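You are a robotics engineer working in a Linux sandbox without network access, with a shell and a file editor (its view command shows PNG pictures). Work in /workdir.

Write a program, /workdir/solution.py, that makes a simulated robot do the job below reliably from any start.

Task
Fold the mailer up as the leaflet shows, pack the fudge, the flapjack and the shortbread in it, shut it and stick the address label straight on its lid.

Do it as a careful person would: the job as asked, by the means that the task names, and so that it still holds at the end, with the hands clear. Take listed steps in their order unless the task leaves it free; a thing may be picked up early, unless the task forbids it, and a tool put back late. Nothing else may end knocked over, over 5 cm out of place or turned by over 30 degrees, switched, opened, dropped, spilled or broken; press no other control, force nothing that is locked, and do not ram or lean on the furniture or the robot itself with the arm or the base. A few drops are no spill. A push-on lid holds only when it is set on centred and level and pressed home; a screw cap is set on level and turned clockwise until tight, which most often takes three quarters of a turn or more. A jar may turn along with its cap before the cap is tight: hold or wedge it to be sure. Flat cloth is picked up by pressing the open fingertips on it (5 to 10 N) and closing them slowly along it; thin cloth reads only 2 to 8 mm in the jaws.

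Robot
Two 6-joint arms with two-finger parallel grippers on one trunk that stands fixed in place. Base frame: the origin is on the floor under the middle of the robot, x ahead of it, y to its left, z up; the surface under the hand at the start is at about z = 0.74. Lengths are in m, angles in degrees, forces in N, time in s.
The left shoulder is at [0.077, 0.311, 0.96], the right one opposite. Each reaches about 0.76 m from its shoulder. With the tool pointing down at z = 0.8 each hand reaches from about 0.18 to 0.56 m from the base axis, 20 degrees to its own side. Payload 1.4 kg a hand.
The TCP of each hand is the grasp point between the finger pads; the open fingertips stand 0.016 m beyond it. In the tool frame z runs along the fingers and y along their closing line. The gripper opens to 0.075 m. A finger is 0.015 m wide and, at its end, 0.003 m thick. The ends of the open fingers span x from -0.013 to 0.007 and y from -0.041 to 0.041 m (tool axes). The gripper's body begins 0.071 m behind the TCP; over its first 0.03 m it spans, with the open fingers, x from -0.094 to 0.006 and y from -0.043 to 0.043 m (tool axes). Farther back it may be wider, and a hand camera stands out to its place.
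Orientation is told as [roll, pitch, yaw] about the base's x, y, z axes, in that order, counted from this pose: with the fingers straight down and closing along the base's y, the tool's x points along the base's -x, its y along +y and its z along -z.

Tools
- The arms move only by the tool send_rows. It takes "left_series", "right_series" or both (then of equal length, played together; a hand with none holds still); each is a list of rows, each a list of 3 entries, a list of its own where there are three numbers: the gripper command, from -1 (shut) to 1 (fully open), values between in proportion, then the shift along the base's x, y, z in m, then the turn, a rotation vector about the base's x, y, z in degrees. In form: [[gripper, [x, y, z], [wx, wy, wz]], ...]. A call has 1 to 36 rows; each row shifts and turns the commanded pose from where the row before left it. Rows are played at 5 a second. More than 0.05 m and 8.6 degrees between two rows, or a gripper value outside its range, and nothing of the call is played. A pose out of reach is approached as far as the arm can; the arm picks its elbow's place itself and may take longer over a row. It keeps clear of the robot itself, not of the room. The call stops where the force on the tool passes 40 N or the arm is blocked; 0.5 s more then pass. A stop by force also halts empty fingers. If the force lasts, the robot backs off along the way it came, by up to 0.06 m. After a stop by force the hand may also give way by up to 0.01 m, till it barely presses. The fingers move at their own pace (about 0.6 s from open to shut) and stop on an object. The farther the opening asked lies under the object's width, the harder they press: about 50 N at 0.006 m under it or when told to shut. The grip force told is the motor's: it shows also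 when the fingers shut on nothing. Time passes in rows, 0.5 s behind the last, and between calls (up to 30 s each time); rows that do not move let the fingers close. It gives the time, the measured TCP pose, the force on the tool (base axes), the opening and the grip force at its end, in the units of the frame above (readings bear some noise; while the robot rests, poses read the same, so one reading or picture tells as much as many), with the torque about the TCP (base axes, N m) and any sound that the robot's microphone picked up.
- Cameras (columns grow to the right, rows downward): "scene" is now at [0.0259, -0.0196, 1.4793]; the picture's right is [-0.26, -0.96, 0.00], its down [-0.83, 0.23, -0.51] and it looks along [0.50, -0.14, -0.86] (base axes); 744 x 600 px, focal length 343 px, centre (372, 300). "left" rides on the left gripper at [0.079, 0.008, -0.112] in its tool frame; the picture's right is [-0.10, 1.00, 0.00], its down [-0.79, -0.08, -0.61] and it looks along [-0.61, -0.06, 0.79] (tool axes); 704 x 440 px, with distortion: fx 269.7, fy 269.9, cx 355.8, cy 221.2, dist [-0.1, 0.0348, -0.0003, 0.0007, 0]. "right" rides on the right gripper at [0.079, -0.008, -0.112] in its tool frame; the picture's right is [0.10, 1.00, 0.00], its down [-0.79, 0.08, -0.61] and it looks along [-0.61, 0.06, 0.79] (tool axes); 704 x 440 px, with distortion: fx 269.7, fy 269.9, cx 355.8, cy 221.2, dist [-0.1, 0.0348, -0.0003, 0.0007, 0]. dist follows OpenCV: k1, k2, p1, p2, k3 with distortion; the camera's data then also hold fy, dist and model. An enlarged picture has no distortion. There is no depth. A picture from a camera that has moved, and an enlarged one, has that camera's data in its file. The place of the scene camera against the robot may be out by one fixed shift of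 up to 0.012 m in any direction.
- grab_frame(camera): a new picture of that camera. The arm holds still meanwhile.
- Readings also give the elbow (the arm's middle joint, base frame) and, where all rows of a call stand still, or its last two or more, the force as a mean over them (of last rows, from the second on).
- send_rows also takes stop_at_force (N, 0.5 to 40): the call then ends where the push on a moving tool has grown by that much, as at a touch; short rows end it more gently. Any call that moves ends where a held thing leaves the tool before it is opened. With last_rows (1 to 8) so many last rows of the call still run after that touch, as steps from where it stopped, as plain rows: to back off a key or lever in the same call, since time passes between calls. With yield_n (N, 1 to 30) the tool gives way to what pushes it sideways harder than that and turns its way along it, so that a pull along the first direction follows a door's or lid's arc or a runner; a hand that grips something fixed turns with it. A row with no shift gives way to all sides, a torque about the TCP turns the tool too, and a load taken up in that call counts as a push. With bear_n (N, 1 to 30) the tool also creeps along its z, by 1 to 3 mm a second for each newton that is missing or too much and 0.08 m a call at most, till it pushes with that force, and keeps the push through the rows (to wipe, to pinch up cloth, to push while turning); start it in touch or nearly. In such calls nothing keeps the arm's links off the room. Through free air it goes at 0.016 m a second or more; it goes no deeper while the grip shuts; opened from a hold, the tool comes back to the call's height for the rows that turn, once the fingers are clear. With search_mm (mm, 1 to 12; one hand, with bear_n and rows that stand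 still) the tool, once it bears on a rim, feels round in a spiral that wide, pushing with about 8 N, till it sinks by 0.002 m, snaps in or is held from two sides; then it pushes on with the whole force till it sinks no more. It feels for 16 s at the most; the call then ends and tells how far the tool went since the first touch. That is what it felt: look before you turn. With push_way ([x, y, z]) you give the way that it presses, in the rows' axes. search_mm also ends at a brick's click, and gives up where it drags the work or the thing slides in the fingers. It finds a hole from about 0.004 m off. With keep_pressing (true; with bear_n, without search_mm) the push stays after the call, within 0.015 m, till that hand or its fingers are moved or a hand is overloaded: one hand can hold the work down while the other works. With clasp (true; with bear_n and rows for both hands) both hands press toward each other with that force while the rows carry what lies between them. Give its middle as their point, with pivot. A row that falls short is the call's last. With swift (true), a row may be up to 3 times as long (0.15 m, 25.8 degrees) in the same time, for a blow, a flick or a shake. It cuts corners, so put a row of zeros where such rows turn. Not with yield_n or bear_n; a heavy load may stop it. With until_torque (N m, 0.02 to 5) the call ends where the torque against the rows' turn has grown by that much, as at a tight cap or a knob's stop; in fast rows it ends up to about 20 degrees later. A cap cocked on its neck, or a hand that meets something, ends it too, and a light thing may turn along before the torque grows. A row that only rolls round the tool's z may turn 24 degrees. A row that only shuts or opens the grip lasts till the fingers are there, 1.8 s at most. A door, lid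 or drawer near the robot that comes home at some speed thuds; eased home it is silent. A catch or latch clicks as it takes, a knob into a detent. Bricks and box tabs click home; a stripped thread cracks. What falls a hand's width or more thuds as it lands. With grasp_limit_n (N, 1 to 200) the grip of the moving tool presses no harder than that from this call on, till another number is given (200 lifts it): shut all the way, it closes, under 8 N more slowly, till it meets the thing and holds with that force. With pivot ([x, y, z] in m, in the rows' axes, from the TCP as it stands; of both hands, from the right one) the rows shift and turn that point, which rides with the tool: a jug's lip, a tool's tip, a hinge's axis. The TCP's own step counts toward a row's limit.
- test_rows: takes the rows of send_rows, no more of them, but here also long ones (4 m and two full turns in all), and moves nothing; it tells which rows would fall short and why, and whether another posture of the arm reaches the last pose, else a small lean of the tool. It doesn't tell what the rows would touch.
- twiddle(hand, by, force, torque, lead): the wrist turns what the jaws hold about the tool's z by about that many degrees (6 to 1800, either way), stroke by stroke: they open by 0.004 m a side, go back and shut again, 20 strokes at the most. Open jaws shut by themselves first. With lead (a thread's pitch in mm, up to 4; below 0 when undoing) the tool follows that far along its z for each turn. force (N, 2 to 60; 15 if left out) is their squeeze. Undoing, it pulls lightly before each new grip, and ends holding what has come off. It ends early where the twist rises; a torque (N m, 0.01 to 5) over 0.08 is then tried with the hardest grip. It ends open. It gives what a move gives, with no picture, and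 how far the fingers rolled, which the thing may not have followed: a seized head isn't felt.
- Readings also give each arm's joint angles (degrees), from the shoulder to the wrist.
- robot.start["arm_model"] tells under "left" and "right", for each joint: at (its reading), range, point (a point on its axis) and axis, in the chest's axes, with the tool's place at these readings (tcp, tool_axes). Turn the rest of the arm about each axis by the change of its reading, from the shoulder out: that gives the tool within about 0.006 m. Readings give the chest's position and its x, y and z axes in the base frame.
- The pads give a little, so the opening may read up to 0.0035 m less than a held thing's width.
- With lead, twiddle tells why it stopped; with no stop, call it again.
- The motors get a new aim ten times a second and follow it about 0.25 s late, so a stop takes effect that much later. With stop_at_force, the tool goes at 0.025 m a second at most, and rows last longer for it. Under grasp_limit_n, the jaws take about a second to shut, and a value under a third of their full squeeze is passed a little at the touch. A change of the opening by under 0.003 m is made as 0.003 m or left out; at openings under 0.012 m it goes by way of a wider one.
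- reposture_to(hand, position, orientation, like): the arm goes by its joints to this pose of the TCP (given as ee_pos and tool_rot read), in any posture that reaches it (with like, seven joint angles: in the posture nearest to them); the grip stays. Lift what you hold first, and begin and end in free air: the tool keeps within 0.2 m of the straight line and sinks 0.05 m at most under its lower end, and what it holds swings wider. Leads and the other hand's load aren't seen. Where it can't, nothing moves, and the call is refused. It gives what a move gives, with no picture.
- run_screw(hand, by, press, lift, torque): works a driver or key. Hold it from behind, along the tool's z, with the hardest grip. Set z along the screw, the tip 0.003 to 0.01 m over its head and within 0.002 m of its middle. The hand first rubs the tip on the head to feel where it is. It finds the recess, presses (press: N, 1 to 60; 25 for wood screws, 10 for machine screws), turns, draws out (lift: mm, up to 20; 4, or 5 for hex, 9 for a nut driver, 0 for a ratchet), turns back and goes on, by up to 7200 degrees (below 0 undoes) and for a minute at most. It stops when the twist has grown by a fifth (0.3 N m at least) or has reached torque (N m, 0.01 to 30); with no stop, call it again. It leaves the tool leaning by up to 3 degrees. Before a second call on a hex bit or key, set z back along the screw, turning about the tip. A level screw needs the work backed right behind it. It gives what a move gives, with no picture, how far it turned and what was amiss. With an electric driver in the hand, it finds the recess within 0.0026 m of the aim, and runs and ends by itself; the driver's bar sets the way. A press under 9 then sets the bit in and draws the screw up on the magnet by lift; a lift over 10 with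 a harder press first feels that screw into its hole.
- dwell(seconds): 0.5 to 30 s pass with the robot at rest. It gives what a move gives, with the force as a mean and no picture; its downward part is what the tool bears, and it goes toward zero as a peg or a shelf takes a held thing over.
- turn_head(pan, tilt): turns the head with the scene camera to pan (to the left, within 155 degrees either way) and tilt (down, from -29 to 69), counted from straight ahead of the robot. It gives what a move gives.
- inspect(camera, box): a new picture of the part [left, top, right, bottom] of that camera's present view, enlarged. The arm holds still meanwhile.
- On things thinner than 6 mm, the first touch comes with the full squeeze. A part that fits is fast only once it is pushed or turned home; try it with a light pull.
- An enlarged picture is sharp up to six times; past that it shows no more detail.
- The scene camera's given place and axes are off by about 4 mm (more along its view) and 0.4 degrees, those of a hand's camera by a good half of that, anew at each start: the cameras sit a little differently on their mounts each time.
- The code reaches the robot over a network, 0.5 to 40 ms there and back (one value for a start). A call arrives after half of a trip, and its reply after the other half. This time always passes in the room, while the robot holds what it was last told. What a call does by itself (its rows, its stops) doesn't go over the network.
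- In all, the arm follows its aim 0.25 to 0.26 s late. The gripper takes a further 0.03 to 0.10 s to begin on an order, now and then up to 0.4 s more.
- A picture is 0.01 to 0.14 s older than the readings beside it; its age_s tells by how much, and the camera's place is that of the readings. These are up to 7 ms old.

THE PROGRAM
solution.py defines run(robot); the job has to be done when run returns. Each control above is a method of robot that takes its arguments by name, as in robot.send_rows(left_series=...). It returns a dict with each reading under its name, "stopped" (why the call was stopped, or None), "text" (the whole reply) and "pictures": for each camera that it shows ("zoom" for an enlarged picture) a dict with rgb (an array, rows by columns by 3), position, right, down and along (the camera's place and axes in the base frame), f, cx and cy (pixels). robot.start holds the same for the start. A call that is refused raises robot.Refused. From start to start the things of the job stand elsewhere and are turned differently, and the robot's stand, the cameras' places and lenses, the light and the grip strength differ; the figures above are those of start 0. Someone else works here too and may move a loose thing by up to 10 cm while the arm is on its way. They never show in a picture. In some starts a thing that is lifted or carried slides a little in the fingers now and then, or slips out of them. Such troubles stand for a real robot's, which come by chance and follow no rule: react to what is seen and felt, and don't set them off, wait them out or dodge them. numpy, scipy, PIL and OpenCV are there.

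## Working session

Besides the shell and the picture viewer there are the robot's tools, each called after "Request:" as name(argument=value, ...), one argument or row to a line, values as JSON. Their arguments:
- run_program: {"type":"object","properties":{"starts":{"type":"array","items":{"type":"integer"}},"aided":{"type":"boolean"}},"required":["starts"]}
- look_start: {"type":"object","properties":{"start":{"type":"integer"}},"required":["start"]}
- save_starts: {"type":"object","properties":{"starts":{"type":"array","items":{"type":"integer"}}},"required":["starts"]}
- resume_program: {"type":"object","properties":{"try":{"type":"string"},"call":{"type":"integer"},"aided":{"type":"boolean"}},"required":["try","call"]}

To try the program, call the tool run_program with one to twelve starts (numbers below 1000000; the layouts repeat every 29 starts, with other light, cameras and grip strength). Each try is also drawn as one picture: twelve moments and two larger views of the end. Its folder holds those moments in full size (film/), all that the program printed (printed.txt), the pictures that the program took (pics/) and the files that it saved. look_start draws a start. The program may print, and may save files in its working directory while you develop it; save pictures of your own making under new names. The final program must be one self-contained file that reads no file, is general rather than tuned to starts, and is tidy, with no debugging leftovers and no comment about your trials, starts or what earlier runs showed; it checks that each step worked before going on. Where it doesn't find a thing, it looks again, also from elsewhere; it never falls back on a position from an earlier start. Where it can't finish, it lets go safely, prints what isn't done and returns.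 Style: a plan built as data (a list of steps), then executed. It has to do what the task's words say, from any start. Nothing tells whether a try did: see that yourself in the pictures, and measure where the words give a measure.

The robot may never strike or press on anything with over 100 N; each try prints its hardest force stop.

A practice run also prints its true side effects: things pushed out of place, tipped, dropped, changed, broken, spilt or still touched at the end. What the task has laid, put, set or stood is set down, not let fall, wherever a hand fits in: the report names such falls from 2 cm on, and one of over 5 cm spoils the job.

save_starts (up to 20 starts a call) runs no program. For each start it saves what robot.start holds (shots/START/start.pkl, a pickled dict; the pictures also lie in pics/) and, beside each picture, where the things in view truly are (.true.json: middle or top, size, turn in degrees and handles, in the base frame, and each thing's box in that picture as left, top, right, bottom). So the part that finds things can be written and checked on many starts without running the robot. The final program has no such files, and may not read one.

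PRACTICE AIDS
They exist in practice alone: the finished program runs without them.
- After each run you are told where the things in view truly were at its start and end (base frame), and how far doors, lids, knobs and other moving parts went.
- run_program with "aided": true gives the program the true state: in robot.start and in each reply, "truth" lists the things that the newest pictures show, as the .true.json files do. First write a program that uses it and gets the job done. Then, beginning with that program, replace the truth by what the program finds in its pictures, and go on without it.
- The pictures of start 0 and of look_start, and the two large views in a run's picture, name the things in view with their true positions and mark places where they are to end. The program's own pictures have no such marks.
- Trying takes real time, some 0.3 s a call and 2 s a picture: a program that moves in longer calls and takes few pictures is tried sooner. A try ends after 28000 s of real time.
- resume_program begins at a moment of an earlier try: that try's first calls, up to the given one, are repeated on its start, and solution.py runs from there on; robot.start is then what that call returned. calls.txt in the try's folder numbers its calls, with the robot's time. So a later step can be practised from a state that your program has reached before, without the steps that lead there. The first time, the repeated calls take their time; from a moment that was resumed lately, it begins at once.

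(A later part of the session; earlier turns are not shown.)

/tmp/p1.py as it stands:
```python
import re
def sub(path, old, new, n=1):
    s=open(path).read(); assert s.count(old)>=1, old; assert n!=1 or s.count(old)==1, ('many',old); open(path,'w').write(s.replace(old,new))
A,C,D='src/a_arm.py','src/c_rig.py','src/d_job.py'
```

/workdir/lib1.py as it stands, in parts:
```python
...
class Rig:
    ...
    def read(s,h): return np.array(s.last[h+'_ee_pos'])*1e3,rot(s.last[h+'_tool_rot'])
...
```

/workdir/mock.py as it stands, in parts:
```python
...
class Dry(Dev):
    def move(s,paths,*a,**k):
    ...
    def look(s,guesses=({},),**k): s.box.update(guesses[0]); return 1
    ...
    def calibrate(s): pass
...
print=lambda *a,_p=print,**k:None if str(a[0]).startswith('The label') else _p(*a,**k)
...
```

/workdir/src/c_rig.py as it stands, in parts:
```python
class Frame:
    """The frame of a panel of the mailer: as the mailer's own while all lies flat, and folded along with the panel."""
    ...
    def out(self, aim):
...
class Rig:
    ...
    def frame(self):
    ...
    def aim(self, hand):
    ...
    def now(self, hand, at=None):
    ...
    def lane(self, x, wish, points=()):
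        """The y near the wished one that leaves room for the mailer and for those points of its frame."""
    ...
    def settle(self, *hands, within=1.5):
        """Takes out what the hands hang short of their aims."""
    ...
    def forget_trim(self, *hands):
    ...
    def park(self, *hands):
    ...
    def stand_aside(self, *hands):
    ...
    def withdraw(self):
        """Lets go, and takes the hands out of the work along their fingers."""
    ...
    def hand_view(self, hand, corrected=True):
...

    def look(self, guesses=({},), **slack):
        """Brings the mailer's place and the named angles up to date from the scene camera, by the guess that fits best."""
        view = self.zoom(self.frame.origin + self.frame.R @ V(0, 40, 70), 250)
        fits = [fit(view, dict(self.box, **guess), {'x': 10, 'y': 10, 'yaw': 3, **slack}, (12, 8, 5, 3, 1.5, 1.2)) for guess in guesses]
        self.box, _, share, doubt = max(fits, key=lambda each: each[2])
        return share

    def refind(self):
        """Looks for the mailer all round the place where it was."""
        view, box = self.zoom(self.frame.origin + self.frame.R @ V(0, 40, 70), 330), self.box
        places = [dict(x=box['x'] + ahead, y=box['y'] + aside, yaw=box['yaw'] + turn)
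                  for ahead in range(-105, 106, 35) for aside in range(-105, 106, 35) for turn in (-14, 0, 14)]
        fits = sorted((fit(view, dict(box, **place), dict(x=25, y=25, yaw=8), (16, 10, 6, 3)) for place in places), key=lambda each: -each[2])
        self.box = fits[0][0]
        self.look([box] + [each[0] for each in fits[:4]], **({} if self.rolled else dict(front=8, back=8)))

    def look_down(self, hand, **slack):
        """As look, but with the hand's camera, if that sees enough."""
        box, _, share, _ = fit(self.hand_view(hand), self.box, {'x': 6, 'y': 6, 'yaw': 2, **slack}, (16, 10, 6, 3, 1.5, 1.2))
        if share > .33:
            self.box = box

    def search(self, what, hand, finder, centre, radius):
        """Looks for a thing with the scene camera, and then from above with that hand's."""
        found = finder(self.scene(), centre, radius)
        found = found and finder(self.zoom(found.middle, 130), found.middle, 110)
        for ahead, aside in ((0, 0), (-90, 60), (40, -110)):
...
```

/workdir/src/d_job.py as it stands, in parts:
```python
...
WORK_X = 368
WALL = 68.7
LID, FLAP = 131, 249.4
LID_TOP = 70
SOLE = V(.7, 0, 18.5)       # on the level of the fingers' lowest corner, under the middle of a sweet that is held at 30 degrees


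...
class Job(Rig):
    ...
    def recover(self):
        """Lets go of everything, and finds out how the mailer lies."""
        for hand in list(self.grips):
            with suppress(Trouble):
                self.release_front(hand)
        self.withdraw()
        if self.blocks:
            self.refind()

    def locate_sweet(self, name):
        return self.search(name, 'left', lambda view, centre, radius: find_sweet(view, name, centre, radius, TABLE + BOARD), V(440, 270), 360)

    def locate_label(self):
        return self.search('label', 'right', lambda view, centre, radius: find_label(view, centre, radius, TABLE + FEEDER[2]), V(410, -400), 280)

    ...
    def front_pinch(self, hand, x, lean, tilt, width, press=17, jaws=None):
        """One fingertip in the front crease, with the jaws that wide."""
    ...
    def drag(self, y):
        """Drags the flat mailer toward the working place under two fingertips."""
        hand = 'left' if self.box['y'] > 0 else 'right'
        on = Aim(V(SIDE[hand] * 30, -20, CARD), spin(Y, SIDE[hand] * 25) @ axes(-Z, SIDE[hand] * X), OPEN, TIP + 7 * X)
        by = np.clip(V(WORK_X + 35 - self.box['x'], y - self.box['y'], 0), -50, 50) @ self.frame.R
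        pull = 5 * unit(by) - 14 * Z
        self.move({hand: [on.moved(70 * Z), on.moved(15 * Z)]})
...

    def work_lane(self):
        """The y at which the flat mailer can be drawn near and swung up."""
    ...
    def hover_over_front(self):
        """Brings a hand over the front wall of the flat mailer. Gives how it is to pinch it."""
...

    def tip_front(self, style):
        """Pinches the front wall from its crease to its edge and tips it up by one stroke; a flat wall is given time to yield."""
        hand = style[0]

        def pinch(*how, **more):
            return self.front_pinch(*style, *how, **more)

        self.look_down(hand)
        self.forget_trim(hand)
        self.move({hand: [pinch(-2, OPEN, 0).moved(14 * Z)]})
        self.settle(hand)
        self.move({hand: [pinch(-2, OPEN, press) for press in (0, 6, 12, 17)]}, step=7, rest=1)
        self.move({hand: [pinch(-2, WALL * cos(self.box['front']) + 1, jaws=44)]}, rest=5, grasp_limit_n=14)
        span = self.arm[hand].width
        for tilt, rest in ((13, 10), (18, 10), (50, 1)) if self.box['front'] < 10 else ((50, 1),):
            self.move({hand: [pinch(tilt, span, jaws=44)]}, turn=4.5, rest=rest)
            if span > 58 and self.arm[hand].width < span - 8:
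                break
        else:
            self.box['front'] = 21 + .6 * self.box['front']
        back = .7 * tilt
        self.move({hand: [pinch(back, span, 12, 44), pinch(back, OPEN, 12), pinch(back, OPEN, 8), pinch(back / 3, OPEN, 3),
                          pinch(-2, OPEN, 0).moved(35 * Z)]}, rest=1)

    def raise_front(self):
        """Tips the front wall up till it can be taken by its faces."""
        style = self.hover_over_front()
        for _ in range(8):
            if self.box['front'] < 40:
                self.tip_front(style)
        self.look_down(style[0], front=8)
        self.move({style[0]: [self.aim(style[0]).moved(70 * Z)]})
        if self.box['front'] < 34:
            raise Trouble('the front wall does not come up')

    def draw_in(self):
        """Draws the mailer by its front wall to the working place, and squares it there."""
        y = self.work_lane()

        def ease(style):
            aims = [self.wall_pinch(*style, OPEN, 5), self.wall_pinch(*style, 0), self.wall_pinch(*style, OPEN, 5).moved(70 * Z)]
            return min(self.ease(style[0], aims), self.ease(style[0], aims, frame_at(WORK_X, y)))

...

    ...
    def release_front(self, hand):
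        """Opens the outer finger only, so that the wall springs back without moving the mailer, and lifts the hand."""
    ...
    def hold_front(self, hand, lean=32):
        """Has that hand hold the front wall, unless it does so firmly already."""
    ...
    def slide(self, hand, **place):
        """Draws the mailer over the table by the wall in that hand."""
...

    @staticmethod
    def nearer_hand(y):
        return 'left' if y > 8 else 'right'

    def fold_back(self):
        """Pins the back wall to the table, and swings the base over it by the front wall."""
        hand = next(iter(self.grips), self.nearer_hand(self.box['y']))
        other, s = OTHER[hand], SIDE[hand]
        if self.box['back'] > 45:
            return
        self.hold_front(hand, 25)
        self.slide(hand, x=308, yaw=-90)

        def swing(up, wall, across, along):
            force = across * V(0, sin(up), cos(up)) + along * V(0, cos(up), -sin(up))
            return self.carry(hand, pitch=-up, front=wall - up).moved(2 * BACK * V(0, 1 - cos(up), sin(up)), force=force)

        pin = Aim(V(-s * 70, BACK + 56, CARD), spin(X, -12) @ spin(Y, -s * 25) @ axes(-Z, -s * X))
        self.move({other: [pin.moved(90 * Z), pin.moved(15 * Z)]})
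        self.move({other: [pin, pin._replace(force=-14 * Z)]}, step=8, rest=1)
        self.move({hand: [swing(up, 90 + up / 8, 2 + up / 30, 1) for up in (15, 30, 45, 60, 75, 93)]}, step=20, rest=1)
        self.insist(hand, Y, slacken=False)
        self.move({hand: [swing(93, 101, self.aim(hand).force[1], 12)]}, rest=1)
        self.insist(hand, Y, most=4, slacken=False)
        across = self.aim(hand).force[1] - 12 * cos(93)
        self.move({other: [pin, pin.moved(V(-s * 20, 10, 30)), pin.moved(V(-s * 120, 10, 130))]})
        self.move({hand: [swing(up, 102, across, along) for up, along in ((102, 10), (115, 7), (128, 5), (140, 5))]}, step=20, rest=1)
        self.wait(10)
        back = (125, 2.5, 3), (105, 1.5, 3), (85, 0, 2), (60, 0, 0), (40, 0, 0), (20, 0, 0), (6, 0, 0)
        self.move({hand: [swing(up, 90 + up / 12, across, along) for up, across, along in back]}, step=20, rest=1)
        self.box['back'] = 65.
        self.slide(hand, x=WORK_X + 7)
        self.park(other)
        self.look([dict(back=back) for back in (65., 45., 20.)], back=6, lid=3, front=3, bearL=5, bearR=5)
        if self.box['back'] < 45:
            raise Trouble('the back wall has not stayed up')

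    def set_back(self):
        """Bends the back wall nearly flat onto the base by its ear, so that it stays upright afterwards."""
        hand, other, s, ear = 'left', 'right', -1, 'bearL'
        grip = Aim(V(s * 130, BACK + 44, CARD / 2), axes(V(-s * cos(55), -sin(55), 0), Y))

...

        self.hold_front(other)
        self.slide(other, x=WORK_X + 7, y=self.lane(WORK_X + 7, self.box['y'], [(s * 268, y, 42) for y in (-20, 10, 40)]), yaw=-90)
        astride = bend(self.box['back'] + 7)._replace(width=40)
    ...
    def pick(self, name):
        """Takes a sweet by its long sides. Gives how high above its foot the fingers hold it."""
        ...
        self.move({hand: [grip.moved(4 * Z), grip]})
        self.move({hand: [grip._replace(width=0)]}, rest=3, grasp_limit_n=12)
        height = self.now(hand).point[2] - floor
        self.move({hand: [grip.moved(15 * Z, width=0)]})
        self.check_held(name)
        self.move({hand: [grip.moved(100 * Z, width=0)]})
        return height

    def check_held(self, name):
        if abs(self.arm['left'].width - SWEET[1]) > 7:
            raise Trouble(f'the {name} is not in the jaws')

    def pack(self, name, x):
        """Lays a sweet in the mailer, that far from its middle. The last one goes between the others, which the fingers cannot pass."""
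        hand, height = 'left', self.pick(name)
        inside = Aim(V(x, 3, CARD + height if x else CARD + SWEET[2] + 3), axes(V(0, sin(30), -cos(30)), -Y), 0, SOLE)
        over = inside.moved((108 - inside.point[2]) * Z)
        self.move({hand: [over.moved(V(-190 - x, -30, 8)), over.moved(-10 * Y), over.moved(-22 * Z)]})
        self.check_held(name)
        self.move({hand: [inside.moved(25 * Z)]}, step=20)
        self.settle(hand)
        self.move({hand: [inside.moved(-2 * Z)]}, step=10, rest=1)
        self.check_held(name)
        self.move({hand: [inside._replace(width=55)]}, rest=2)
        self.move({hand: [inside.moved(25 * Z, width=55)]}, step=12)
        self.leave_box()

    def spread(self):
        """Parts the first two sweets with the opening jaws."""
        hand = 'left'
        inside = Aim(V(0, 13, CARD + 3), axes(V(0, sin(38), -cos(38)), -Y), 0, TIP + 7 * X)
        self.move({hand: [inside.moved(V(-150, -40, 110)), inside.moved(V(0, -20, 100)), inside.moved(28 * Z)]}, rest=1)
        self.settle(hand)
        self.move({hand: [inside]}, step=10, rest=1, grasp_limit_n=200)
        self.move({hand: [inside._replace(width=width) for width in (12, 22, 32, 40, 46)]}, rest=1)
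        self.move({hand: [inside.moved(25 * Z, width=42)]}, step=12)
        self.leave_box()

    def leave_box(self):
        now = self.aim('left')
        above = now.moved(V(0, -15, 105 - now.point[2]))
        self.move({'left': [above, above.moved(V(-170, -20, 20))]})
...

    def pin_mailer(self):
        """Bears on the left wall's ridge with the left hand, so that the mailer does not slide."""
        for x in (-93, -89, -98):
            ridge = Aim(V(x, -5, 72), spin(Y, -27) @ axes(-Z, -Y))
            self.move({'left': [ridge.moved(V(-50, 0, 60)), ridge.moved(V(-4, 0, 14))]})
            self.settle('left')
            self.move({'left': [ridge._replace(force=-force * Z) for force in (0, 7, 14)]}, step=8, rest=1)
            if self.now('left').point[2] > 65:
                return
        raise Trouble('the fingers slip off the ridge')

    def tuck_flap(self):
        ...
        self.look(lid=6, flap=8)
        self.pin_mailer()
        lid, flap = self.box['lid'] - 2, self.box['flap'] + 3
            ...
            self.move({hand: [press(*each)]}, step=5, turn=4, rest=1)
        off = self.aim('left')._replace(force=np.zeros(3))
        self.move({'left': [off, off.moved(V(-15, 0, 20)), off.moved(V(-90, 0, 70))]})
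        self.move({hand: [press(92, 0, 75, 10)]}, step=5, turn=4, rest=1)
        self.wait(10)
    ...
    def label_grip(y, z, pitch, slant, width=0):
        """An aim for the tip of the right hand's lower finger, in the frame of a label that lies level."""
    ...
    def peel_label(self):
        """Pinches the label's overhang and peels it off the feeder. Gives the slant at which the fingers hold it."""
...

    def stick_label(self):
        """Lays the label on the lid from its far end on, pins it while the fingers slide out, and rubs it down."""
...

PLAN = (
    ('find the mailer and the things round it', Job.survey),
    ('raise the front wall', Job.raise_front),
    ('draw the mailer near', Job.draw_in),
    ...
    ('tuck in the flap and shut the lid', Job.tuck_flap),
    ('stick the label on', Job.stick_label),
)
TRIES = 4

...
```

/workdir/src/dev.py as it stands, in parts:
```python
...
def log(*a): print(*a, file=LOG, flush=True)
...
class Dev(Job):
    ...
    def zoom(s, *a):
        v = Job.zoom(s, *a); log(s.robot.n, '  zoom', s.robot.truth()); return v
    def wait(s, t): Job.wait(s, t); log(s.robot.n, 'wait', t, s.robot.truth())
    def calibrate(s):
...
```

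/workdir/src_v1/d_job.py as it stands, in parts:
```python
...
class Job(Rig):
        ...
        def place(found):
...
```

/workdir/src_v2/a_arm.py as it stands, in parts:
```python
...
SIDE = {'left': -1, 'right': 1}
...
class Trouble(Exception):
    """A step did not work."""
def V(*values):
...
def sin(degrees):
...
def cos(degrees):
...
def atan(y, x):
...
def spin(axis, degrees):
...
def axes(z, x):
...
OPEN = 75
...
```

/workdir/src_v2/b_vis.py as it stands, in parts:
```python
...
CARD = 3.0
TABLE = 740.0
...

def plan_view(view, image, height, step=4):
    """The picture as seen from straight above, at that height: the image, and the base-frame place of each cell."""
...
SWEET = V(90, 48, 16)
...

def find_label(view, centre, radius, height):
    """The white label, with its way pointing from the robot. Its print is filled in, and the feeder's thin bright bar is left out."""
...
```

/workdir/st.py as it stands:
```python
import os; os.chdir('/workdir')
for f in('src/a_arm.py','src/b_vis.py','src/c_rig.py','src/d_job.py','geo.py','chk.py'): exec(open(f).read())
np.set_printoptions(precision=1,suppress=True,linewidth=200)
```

```bash
cd /workdir; rm -rf src_v3; cp -r src src_v3; cat > /tmp/ed.py <<'EOF'
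exec(open('/tmp/p1.py').read())
B='src/b_vis.py'
# ---- looking
sub(C, '''    def look(self, guesses=({},), **slack):
        """Brings the mailer's place and the named angles up to date from the scene camera, by the guess that fits best."""
        view = self.zoom(self.frame.origin + self.frame.R @ V(0, 40, 70), 250)
        fits = [fit(view, dict(self.box, **guess), {'x': 10, 'y': 10, 'yaw': 3, **slack}, (12, 8, 5, 3, 1.5, 1.2)) for guess in guesses]
        self.box, _, share, doubt = max(fits, key=lambda each: each[2])
        return share

    def refind(self):
        """Looks for the mailer all round the place where it was."""
        view, box = self.zoom(self.frame.origin + self.frame.R @ V(0, 40, 70), 330), self.box
        places = [dict(x=box['x'] + ahead, y=box['y'] + aside, yaw=box['yaw'] + turn)
                  for ahead in range(-105, 106, 35) for aside in range(-105, 106, 35) for turn in (-14, 0, 14)]
        fits = sorted((fit(view, dict(box, **place), dict(x=25, y=25, yaw=8), (16, 10, 6, 3)) for place in places), key=lambda each: -each[2])
        self.box = fits[0][0]
        self.look([box] + [each[0] for each in fits[:4]], **({} if self.rolled else dict(front=8, back=8)))

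    def look_down(self, hand, **slack):
        """As look, but with the hand's camera, if that sees enough."""
        box, _, share, _ = fit(self.hand_view(hand), self.box, {'x': 6, 'y': 6, 'yaw': 2, **slack}, (16, 10, 6, 3, 1.5, 1.2))
        if share > .33:
            self.box = box
''', '''    def look(self, guesses=({},), **slack):
        """Brings the mailer's place and the named angles up to date from the scene camera, by the guess that fits best."""
        def best(places):
            view = self.zoom(Frame(places[0]).out(Aim(V(0, 40, 70), np.eye(3))).point, 250)
            return ranked(view, [dict(place, **guess) for place in places for guess in guesses], {'x': 10, 'y': 10, 'yaw': 3, **slack}, (12, 8, 5, 3, 1.5, 1.2))[0]

        box, share = best([self.box])
        if share < .52 and not self.grips:
            moved, better = best(self.places_round(dict(self.box, **guesses[0])))
            box, share = (moved, better) if better > share + .06 else (box, share)
        self.box = box
        return share

    def places_round(self, box):
        """The likeliest places of the mailer all round the one where it was."""
        view = self.zoom(self.frame.origin + self.frame.R @ V(0, 40, 70), 330)
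        places = [dict(box, x=box['x'] + ahead, y=box['y'] + aside, yaw=box['yaw'] + turn)
                  for ahead in range(-105, 106, 35) for aside in range(-105, 106, 35) for turn in (-14, 0, 14)]
        return [place for place, _ in ranked(view, places, dict(x=25, y=25, yaw=8), (16, 10, 6, 3))[:4]]

    def look_down(self, hand, guesses=({},), **slack):
        """As look, but with the hand's camera, if that sees enough."""
        box, share = ranked(self.hand_view(hand), [dict(self.box, **guess) for guess in guesses], {'x': 6, 'y': 6, 'yaw': 2, **slack}, (16, 10, 6, 3, 1.5, 1.2))[0]
        if share > .38:
            self.box = box
''')
sub(B, '''def plan_view(view, image''', '''def ranked(view, boxes, slack, widths):
    """Each of these boxes fitted, with its share of edges found; the best first."""
    return sorted((fit(view, box, slack, widths)[:3:2] for box in boxes), key=lambda each: -each[1])


def plan_view(view, image''')
sub(B, '''def find_label(view''', '''def share_inside(view, name, frame):
    """How much of that sweet's top shows inside the mailer."""
    plan, (mix, contrast) = Plan(view, frame.origin, 190, TABLE + CARD + SWEET[2]), TINTS[name]
    inside = (abs((plan.places - frame.origin) @ frame.R)[..., :2] < (92, 62)).all(-1)
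    return (inside & (plan.over_wood(mix) > contrast) & (plan.logs.max(-1) > np.log(35))).sum() * plan.step ** 2 / SWEET[0] / SWEET[1]


def find_label(view''')
# ---- recover
sub(D, '''        for hand in list(self.grips):
            with suppress(Trouble):
                self.release_front(hand)
        self.withdraw()
        if self.blocks:
            self.refind()
''', '''        for hand in list(self.grips):
            with suppress(Trouble):
                self.release_front(hand)
        if self.holds_sweet():
            with suppress(Trouble):
                self.move({'left': [self.now('left', SOLE).moved((CARD - self.now('left', SOLE).point[2]) * Z)]}, step=10, stop_at_force=15)
        self.withdraw()
        if self.rolled:
            self.look()
        elif self.blocks:
            self.look([{}] + FRONT_GUESSES + [dict(front=65.)], front=6, back=8)
''')
sub(D, '''SOLE = V(''', '''FRONT_GUESSES = [dict(front=angle) for angle in (0., 18., 33., 48.)]
SOLE = V(''')
# ---- front wall
sub(D, '''    def tip_front(self, style):
        """Pinches the front wall from its crease to its edge and tips it up by one stroke; a flat wall is given time to yield."""
        hand = style[0]

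        def pinch(*how, **more):
            return self.front_pinch(*style, *how, **more)

        self.look_down(hand)
        self.forget_trim(hand)
        self.move({hand: [pinch(-2, OPEN, 0).moved(14 * Z)]})
        self.settle(hand)
        self.move({hand: [pinch(-2, OPEN, press) for press in (0, 6, 12, 17)]}, step=7, rest=1)
        self.move({hand: [pinch(-2, WALL * cos(self.box['front']) + 1, jaws=44)]}, rest=5, grasp_limit_n=14)
        span = self.arm[hand].width
        for tilt, rest in ((13, 10), (18, 10), (50, 1)) if self.box['front'] < 10 else ((50, 1),):
            self.move({hand: [pinch(tilt, span, jaws=44)]}, turn=4.5, rest=rest)
            if span > 58 and self.arm[hand].width < span - 8:
                break
        else:
            self.box['front'] = 21 + .6 * self.box['front']
        back = .7 * tilt
        self.move({hand: [pinch(back, span, 12, 44), pinch(back, OPEN, 12), pinch(back, OPEN, 8), pinch(back / 3, OPEN, 3),
                          pinch(-2, OPEN, 0).moved(35 * Z)]}, rest=1)

    def raise_front(self):
        """Tips the front wall up till it can be taken by its faces."""
        style = self.hover_over_front()
        for _ in range(8):
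            if self.box['front'] < 40:
                self.tip_front(style)
        self.look_down(style[0], front=8)
        self.move({style[0]: [self.aim(style[0]).moved(70 * Z)]})
        if self.box['front'] < 34:
            raise Trouble('the front wall does not come up')
''', '''    def tip_front(self, style, dip):
        """Pinches the front wall from its crease to its edge, with the outer finger dipped, and tips it up by one stroke."""
        hand, front = style[0], self.box['front']

        def pinch(*how, **more):
            return self.front_pinch(*style, *how, **more)

        self.forget_trim(hand)
        self.move({hand: [pinch(-2, OPEN, 0).moved(14 * Z)]})
        self.settle(hand)
        self.move({hand: [pinch(-dip, OPEN, press) for press in (0, 6, 12, 17)]}, step=7, rest=1)
        self.move({hand: [pinch(-dip, WALL * cos(front) + 1, jaws=44)]}, rest=5, grasp_limit_n=14)
        span = self.arm[hand].width
        for tilt, rest in ((13, 10), (18, 10), (50, 1)) if front < 10 else ((50, 1),):      # a flat crease is given time to yield
            self.move({hand: [pinch(tilt, span, jaws=44)]}, turn=4.5, rest=rest)
            if front < 28 and self.arm[hand].width < 52:
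                break
        else:
            self.box['front'] = 21 + .6 * front
        back = .7 * tilt
        self.move({hand: [pinch(back, span, 12, 44), pinch(back, OPEN, 12), pinch(back, OPEN, 8), pinch(back / 3, OPEN, 3),
                          pinch(-2, OPEN, 0).moved(55 * Z)]}, rest=1)

    def raise_front(self):
        """Tips the front wall up till it can be taken by its faces."""
        style = self.hover_over_front()
        self.look_down(style[0])
        for dip in (4, 5, 3, 6, 4, 2, 5):
            if self.box['front'] < 38:
                self.tip_front(style, dip if self.box['front'] < 10 else 2)
                self.look_down(style[0], [{}] + FRONT_GUESSES, front=6)
        self.move({style[0]: [self.aim(style[0]).moved(50 * Z)]})
        if self.box['front'] < 34:
            raise Trouble('the front wall does not come up')
''')
sub(D, '''        y = self.work_lane()

        def ease(style):
            aims = [self.wall_pinch''', '''        if self.box['front'] < 34:
            self.raise_front()
        y = self.work_lane()

        def ease(style):
            aims = [self.wall_pinch''')
sub(D, '''        self.hold_front(other)
        self.slide(other, x=WORK_X + 7, y=self.lane(''', '''        self.hold_front(other)
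        self.slide(other, x=WORK_X + 7, y=self.lane(''')
# ---- packing
sub(D, '''        self.move({hand: [grip._replace(width=0)]}, rest=3, grasp_limit_n=12)
        height = self.now(hand).point[2] - floor
        self.move({hand: [grip.moved(15 * Z, width=0)]})
        self.check_held(name)
        self.move({hand: [grip.moved(100 * Z, width=0)]})
        return height

    def check_held(self, name):
        if abs(self.arm['left'].width - SWEET[1]) > 7:
            raise Trouble(f'the {name} is not in the jaws')

    def pack(self, name, x):
        """Lays a sweet in the mailer, that far from its middle. The last one goes between the others, which the fingers cannot pass."""
        hand, height = 'left', self.pick(name)
        inside = Aim(V(x, 3, CARD + height if x else CARD + SWEET[2] + 3), axes(V(0, sin(30), -cos(30)), -Y), 0, SOLE)
        over = inside.moved((108 - inside.point[2]) * Z)
        self.move({hand: [over.moved(V(-190 - x, -30, 8)), over.moved(-10 * Y), over.moved(-22 * Z)]})
        self.check_held(name)
        self.move({hand: [inside.moved(25 * Z)]}, step=20)
        self.settle(hand)
        self.move({hand: [inside.moved(-2 * Z)]}, step=10, rest=1)
        self.check_held(name)
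        self.move({hand: [inside._replace(width=55)]}, rest=2)
        self.move({hand: [inside.moved(25 * Z, width=55)]}, step=12)
        self.leave_box()
''', '''        self.move({hand: [grip._replace(width=0)]}, rest=3, grasp_limit_n=12)
        height = self.now(hand).point[2] - floor
        self.check_held(name)
        self.move({hand: [grip.moved((CARRY - grip.point[2]) * Z, width=0)]})
        self.check_held(name)
        return height

    def holds_sweet(self):
        arm = self.arm['left']
        return not arm.aim.width and abs(arm.width - SWEET[1]) < 7 and arm.squeeze > 3

    def check_held(self, name):
        if not self.holds_sweet() or self.arm['left'].squeeze < 9:
            raise Trouble(f'the {name} is not firmly in the jaws')

    def packed(self, name):
        return share_inside(self.zoom(self.frame.origin, 190), name, self.frame) > .3

    def pack(self, name, x):
        """Lays a sweet in the mailer, that far from its middle. The last one goes between the others, which the fingers cannot pass."""
        hand = 'left'
        self.stand_aside(hand)
        self.look(lid=8)
        if self.packed(name):
            return
        height = self.pick(name)
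        inside = Aim(V(x, 3, CARD + height if x else CARD + SWEET[2] + 3), axes(V(0, sin(30), -cos(30)), -Y), 0, SOLE)
        beside, over = (inside._replace(point=point) for point in (V(-185, -25, CARRY), V(x, -5, 98)))
        self.move({hand: [beside]})
        self.check_held(name)
        self.move({hand: [beside.moved(V(20, 10, 90 - CARRY)), over, over, inside.moved(25 * Z)]}, step=45)
        if self.holds_sweet():
            self.settle(hand)
            self.move({hand: [inside.moved(-2 * Z)]}, step=10, rest=1)
            self.move({hand: [inside._replace(width=55)]}, rest=2)
            self.move({hand: [inside.moved(25 * Z, width=55)]}, step=12)
        self.leave_box()
        if not self.packed(name):
            raise Trouble(f'the {name} is not in the mailer')
''')
sub(D, '''        hand = 'left'
        self.stand_aside(hand)
        sweet = self.locate_sweet(name)
''', '''        hand, sweet = 'left', self.locate_sweet(name)
''')
sub(D, '''LID_TOP = 70
''', '''LID_TOP = 70
CARRY = 42                  # the fingers' height with a sweet, just clear of the other sweets
''')
# ---- pin and label
sub(D, '''    def pin_mailer(self):
        """Bears on the left wall's ridge with the left hand, so that the mailer does not slide."""
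        for x in (-93, -89, -98):
            ridge = Aim(V(x, -5, 72), spin(Y, -27) @ axes(-Z, -Y))
            self.move({'left': [ridge.moved(V(-50, 0, 60)), ridge.moved(V(-4, 0, 14))]})
            self.settle('left')
            self.move({'left': [ridge._replace(force=-force * Z) for force in (0, 7, 14)]}, step=8, rest=1)
            if self.now('left').point[2] > 65:
                return
        raise Trouble('the fingers slip off the ridge')
''', '''    def pin_mailer(self, hand):
        """Bears on the ridge of that hand's side wall, so that the mailer does not slide."""
        s = SIDE[hand]
        for x in (93, 89, 98):
            ridge = Aim(V(s * x, -5, 72), spin(Y, s * 27) @ axes(-Z, -Y))
            self.move({hand: [ridge.moved(V(s * 50, 0, 60)), ridge.moved(V(s * 4, 0, 14))]})
            self.settle(hand)
            self.move({hand: [ridge._replace(force=-force * Z) for force in (0, 7, 14)]}, step=8, rest=1)
            if self.now(hand).point[2] > 65:
                return
        raise Trouble('the fingers slip off the ridge')

    def unpin_mailer(self, hand):
        off = self.aim(hand)._replace(force=np.zeros(3))
        self.move({hand: [off, off.moved(V(SIDE[hand] * 15, 0, 20)), off.moved(V(SIDE[hand] * 90, 0, 70))]})
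''')
sub(D, "self.pin_mailer()", "self.pin_mailer('left')")
sub(D, '''        off = self.aim('left')._replace(force=np.zeros(3))
        self.move({'left': [off, off.moved(V(-15, 0, 20)), off.moved(V(-90, 0, 70))]})
''', '''        self.unpin_mailer('left')
''')
s=open(D).read(); i=s.index('    def stick_label(self):'); j=s.index('\n\nPLAN = (')
s=s[:i]+'''    @staticmethod
    def on_label(x, y, down=0, along=0):
        """The left hand's shut fingertips on the lid, that far from the label's middle."""
        return Aim(V(LABEL_X + x, y, LID_TOP), spin(X, 12) @ spin(Y, -45) @ axes(-Z, -Y), force=V(0, along, -down))

    def label_on_lid(self):
        """The label as it lies on the lid, in the mailer's frame; None if it is not there."""
        self.look(lid=2)
        middle = self.frame.out(self.on_label(0, 0)).point
        label = find_label(self.zoom(middle, 130), middle, 110, middle[2])
        return label and label._replace(middle=(label.middle - self.frame.origin) @ self.frame.R, way=label.way @ self.frame.R)

    def stick_label(self):
        """Lays the label on the lid from its far end on, and pins it while the fingers slide out."""
        if self.label_on_lid():
            return
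        slant, free, pin = self.peel_label(), 68, self.on_label(-12, 30)

        def hold(rise, width=0, back=0):
            return self.label_grip(45 - np.sqrt(free ** 2 - min(rise, 45) ** 2) - back, LID_TOP + rise, 30, slant, width).moved(LABEL_X * X)

        self.look(lid=2)
        self.move({'right': [hold(100), hold(65)]}, rest=1)
        self.settle('right')
        self.move({'right': [hold(rise) for rise in (42, 30, 18, 6)]}, step=6, rest=1)
        self.move({'left': [pin.moved(V(-108, 0, 110)), pin.moved(40 * Z), pin.moved(12 * Z)]})
        self.move({'left': [pin, pin._replace(force=-5 * Z)]}, step=6, rest=2)
        self.move({'right': [hold(6, 20)]}, rest=2)
        self.move({'right': [hold(6, 20, 45)]}, step=6, rest=1)
        self.move({'right': [hold(6, 20, 45).moved(V(60, -10, 70))], 'left': [pin._replace(force=-5 * Z)]})
        self.move({'left': [pin, pin.moved(70 * Z)]}, step=15)
        self.park()
        if not self.label_on_lid():
            raise Trouble('the label is not on the lid')

    def rub_label(self):
        """Rubs the label down in three strokes, while the other hand keeps the mailer in place."""
        label = self.label_on_lid()
        aside, ahead = np.clip(label.middle[:2] - V(LABEL_X, 0), -12, 12) if label else (0, 0)
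        self.pin_mailer('right')
        self.move({'left': [self.on_label(-120, 38).moved(110 * Z), self.on_label(0, 38).moved(40 * Z)]})
        for x in (0, -20, 20):
            stroke = [self.on_label(aside + x, ahead + y, *push) for y, *push in ((38, 0), (38, 5), (38, 5), (34, 5, -2), (-40, 5, -2), (-40, 5), (-40, 0))]
            self.move({'left': [stroke[0].moved(12 * Z)]})
            self.move({'left': stroke + [stroke[-1].moved(14 * Z)]}, step=10)
        self.move({'left': [self.aim('left').moved(V(-40, 0, 60))]})
        self.unpin_mailer('right')
        self.park()
        label = self.label_on_lid()
        if not label:
            raise Trouble('the label is not on the lid')
        print(f'The label lies {abs(atan(*label.way[:2])):.1f} degrees off straight.')
'''+s[j:]
s=s.replace("""    ('stick the label on', Job.stick_label),
""","""    ('stick the label on', Job.stick_label),
    ('rub the label down', Job.rub_label),
""").replace("LID_TOP = 70\n","LID_TOP, LABEL_X = 70, 20\n")
open(D,'w').write(s)
EOF
python3 /tmp/ed.py && ./mk && cat mock.py | head -80
```

```text
"""mock.py [layouts ...]: dry run of solution.py without vision; prints limits that are near"""
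import sys,pickle,json,os
sys.path.insert(0,'/workdir')
from lay import things
os.makedirs('/tmp/mock',exist_ok=True); os.chdir('/tmp/mock')
exec(compile(open('/workdir/solution.py').read(),'solution.py','exec')); exec(open('/workdir/geo.py').read())
SRC=open('/workdir/solution.py').read().split('\n')
class Mock:
    class Refused(Exception): pass
    def __init__(s):
        s.start=pickle.load(open('/workdir/shots/0/start.pkl','rb')); s.st=dict(s.start); s.st['clock']=0; s.st['left_grasp_force']=s.st['right_grasp_force']=50; s.w={'left':75,'right':75}; s.seen={}; s.k9=0
        s.P={h:Arm(h,s.st).read for h in SIDE}
    def send_rows(s,left_series=None,right_series=None,**k):
        W={h:x for h,x in(('left',left_series),('right',right_series)) if x}; w=s.seen.setdefault(s.tag,{})
        def low(k,v,lim):
            if v<lim: w[k]=min(w.get(k,1e9),round(v))
        n=len(next(iter(W.values()))); s.st['clock']+=.5+.2*n
        for i in range(n):
            for h,rows in W.items():
                g,d,r=rows[i]; p,R=s.P[h]; p=p+np.array(d)*1e3; R=Rw(r)@R; s.P[h]=p,R; s.w[h]=wd=(g+1)*37.5
                j,m,_,_=arm_shape(h,p,R); low(h[0]+' reach',m,4); low(h[0]+' plate',plate(h,p,R,wd),2); low(h[0]+' table',table(h,p,R,wd),-25-40*s.tag.startswith('tip_f'))
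                for q in range(6): low(h[0]+' j%d'%(q+1),min(j[q]-JOINT_RANGE[q,0],JOINT_RANGE[q,1]-j[q]),-.2)
                S=spheres(h,p,R,wd)-740*Z
                for nm,(mid,way,size) in s.obst.items():
                    if nm!='feeder' and s.tag.split(':')[0] in('pick','draw_near','pack','settle'): continue
                    if nm=='feeder' and s.tag.split(':')[0] in('peel_label','settle'): continue
                    d=np.c_[abs((S-mid)@np.c_[way,cross(Z,way)])-size[:2]/2,S[:,2]-size[2]]
                    low(h[0]+' '+nm,(np.linalg.norm(np.maximum(d,0),axis=1)+np.minimum(d.max(1),0)-SP[:,4]).min(),2)
            low('gap',gap((*s.P['left'],s.w['left']),(*s.P['right'],s.w['right'])),14)
        fn=s.tag.split(':')[0]
        for h in W: s.st[h+'_gripper_width']=max(s.w[h],48 if fn in('pick','pack') or fn=='settle' and s.st[h+'_gripper_width']==.048 else 64 if fn=='tip_front' and s.w[h]<50 else 9 if fn=='latch' and h not in globals()['g'].grips else 2)/1e3
        s.k9+=k.get('grasp_limit_n')==13; s.st['text']=''; s.st['heard']='click, click' if fn=='latch' and k.get('grasp_limit_n')==13 else None; return dict(s.st)
    def dwell(s,**k): return dict(s.st)
    turn_head=dwell
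def fnd(t,z=None):
    a=t['yaw']+(90 if 'label' in t['name'] else 0); return Found(np.array(t['centre'])*1e3,V(cos(a),sin(a),0),0)
class Dry(Dev):
    def move(s,paths,*a,**k):
        f=sys._getframe(1); s.robot.r.tag='%s:%d'%(f.f_code.co_name,f.f_lineno); Job.move(s,paths,*a,**k)
        for h,a in s.arm.items(): a.read=bent(h,a.aim.tcp(),a.aim.R,a.torques(a.aim)/GEARS)
        if f.f_code.co_name=='pick' and a is not None and s.now('left').point[2]<8: p,R=s.arm['left'].read; s.arm['left'].read=p+(8-s.now('left').point[2])*Z,R
    def look(s,guesses=({},),**k): s.box.update(guesses[0]); return 1
    def look_down(s,*a,**k): pass
    def save(s,n):
        if n in('02','04','05','08','11'): s.note.append('%s y%.0f'%(n,s.box['y']))
    def calibrate(s): pass
    def scene(s): pass
    zoom=hand_view=lambda s,*a:None
    def find_blank(s,**k):
        m=T['mailer']; s.box=s.box or dict(FLAT,x=m['centre'][0]*1e3,y=m['centre'][1]*1e3,yaw=m['yaw']); return 1
    def drag(s,y): Job.drag(s,y); s.box['x']+=.7*np.clip(WORK_X+35-s.box['x'],-50,50); s.box['y']+=.7*np.clip(y-s.box['y'],-50,50); s.note.append('DRAG')
    def draw_near(s,w): Job.draw_near(s,w); s.note.append('HOOK'); T['shortbread']['centre'][0]-=.06
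    def best_pinch(s): r=Job.best_pinch(s); s.note.append('%s %.0f'%r); return r
    def grip_front(s,*a):
        if sys._getframe(1).f_code.co_name=='draw_in': s.note.append('grip%s'%(a,))
        Job.grip_front(s,*a)
    def waypoint(s,a,b):
        v=Job.waypoint(s,a,b); P=s.outline(); r=[s.room(P,*(p+u*(q-p))) for p,q in((a,v),(v,b)) for u in np.linspace(0,1,6)]
        if min(r)<2: s.note.append('room %.0f/%.0f/%.0f'%(r[0],min(r),r[-1]))
        return v
find_sweet=lambda v,name,*a:fnd(T[name])
find_label=lambda v,*a:fnd(T['address label'])
print=lambda *a,_p=print,**k:None if str(a[0]).startswith('The label') else _p(*a,**k)
for n in map(int,sys.argv[1:]):
    T=things(n); m=Mock(); g=Dry(Spy(m)); g.note=[]; l=fnd(T['address label']); f=fnd(T['flapjack'])
    m.obst={'feeder':(l.middle+38*l.way,l.way,FEEDER),'board':(f.middle,f.way,V(120,260,8)),'sweets':(f.middle,f.way,V(90,222,24))}
    steps(g,0); print(n,'%.0fs'%m.st['clock'],'; '.join(g.note))
    o=['%s %s'%(k,' '.join('%s=%d'%kv for kv in w.items())) for k,w in m.seen.items() if w]
    if o: print('    ',' | '.join(o))
```

```bash
cd /workdir; cat > /tmp/ed.py <<'EOF'
exec(open('/tmp/p1.py').read())
sub(D, '''        self.stand_aside(hand)
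        self.look(lid=8)
        if self.packed(name):
''', '''        self.stand_aside(hand)
        if self.packed(name):
''')
sub(D, '''        self.move({hand: [beside]})
        self.check_held(name)
''', '''        self.move({hand: [beside]})
        self.check_held(name)
        self.look(lid=8)
''')
sub('mock.py', '''    def calibrate(s): pass
''', '''    def calibrate(s): pass
    def packed(s,name): s.pk=not getattr(s,'pk',True); return s.pk
    def label_on_lid(s): s.lb=getattr(s,'lb',0)+1; return Found(V(20,0,70),Y,0) if s.lb>1 else None
''')
sub('src/dev.py', '''    def wait(s, t)''', '''    def packed(s, name):
        v = share_inside(s.zoom(s.frame.origin, 190), name, s.frame); log('   inside', name, '%.2f' % v); return v > .3
    def wait(s, t)''')
EOF
python3 /tmp/ed.py; ./mk; ./mall 260
```

```text
0 485s ('left', 70, 15) 9; grip('right', 70, 10, 25); 02 y-72; 04 y-72; 05 y-72; 08 y0; 11 y-32
1 479s ('right', 40, 15) 8; grip('right', 70, 10, 25); room 33/-6/-6; 02 y4; room -6/-6/11; room 11/-6/-6; room -6/-6/7; 04 y-24; 05 y-24; 08 y28; 11 y12
2 484s ('right', -40, 15) 5; grip('right', 70, 10, 25); 02 y-112; 04 y-112; 05 y-116; 08 y0; 11 y-60
     pick:1267 l reach=3 | pick:1276 l reach=2
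3 486s ('left', -70, 15) 12; grip('right', 70, 10, 25); 02 y-60; 04 y-60; 05 y-60; 08 y16; 11 y32
4 495s ('left', 40, 15) 21; grip('right', 70, 10, 25); 02 y-52; 04 y-52; 05 y-52; 08 y0; 11 y4; HOOK
     pick:1267 l reach=0
5 483s ('right', -40, 15) 15; grip('right', 70, 10, 25); 02 y-140; 04 y-140; 05 y-140; 08 y0; 11 y-60
     set_back:1094 l sweets=-5
6 483s ('left', -40, 15) 20; grip('right', 70, 10, 25); 02 y-24; 04 y-28; 05 y-28; 08 y56; 11 y8
     set_back:1094 l sweets=-1
7 492s ('left', 70, 25) -1; DRAG; ('right', 40, 15) 8; grip('right', 70, 10, 25); 02 y-144; 04 y-144; 05 y-144; 08 y-12; 11 y-60
     set_back:1094 l sweets=-11 l board=0
8 487s ('left', -70, 15) -13; DRAG; ('right', 70, 15) 6; grip('right', 70, 10, 25); 02 y-48; 04 y-48; 05 y-48; 08 y32; 11 y32
9 478s ('right', 40, 15) 9; grip('right', 70, 10, 25); 02 y-72; 04 y-72; 05 y-72; 08 y-0; 11 y8
10 487s ('right', -70, 15) -5; DRAG; ('right', -40, 15) 6; grip('right', 70, 10, 25); 02 y-4; 04 y0; 05 y-0; 08 y76; 11 y40
11 486s ('left', -70, 25) -14; DRAG; ('right', 70, 15) 6; grip('right', 70, 10, 25); 02 y-80; 04 y-80; 05 y-80; 08 y0; 11 y-28
     set_back:1094 l sweets=1
12 484s ('left', 40, 15) 27; grip('right', 70, 10, 25); 02 y-68; 04 y-68; 05 y-68; 08 y12; 11 y12
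13 485s ('left', 40, 15) 10; grip('right', 70, 10, 25); 02 y-64; 04 y-64; 05 y-64; 08 y16; 11 y-4
14 482s ('right', -40, 15) 16; grip('right', 70, 10, 25); 02 y-108; 04 y-108; 05 y-108; 08 y0; 11 y-56
     set_back:1094 l sweets=-3
15 499s ('left', -70, 25) -4; DRAG; ('left', -40, 25) 8; grip('right', 70, 10, 25); 02 y-100; 04 y-100; 05 y-104; 08 y0; 11 y-60
     set_back:1094 l sweets=-2
16 503s ('right', -70, 15) 4; grip('left', 70, 10, 25); 02 y84; 04 y88; 05 y84; 08 y160; 11 y40
     slide:1035 r feeder=-6 | release_front:1010 r feeder=-6
17 492s ('right', -40, 15) 2; DRAG; ('right', 40, 15) 7; grip('right', 70, 10, 25); 02 y-12; 04 y-12; 05 y-12; 08 y68; 11 y40
18 491s ('left', -70, 15) -3; DRAG; ('left', 40, 25) 7; grip('right', 70, 10, 25); 02 y-72; 04 y-72; 05 y-72; 08 y-0; 11 y16
19 484s ('left', 70, 25) 12; grip('right', 70, 10, 25); 02 y-76; 04 y-76; 05 y-84; 08 y-0; 11 y-44
     set_back:1094 l sweets=2
```

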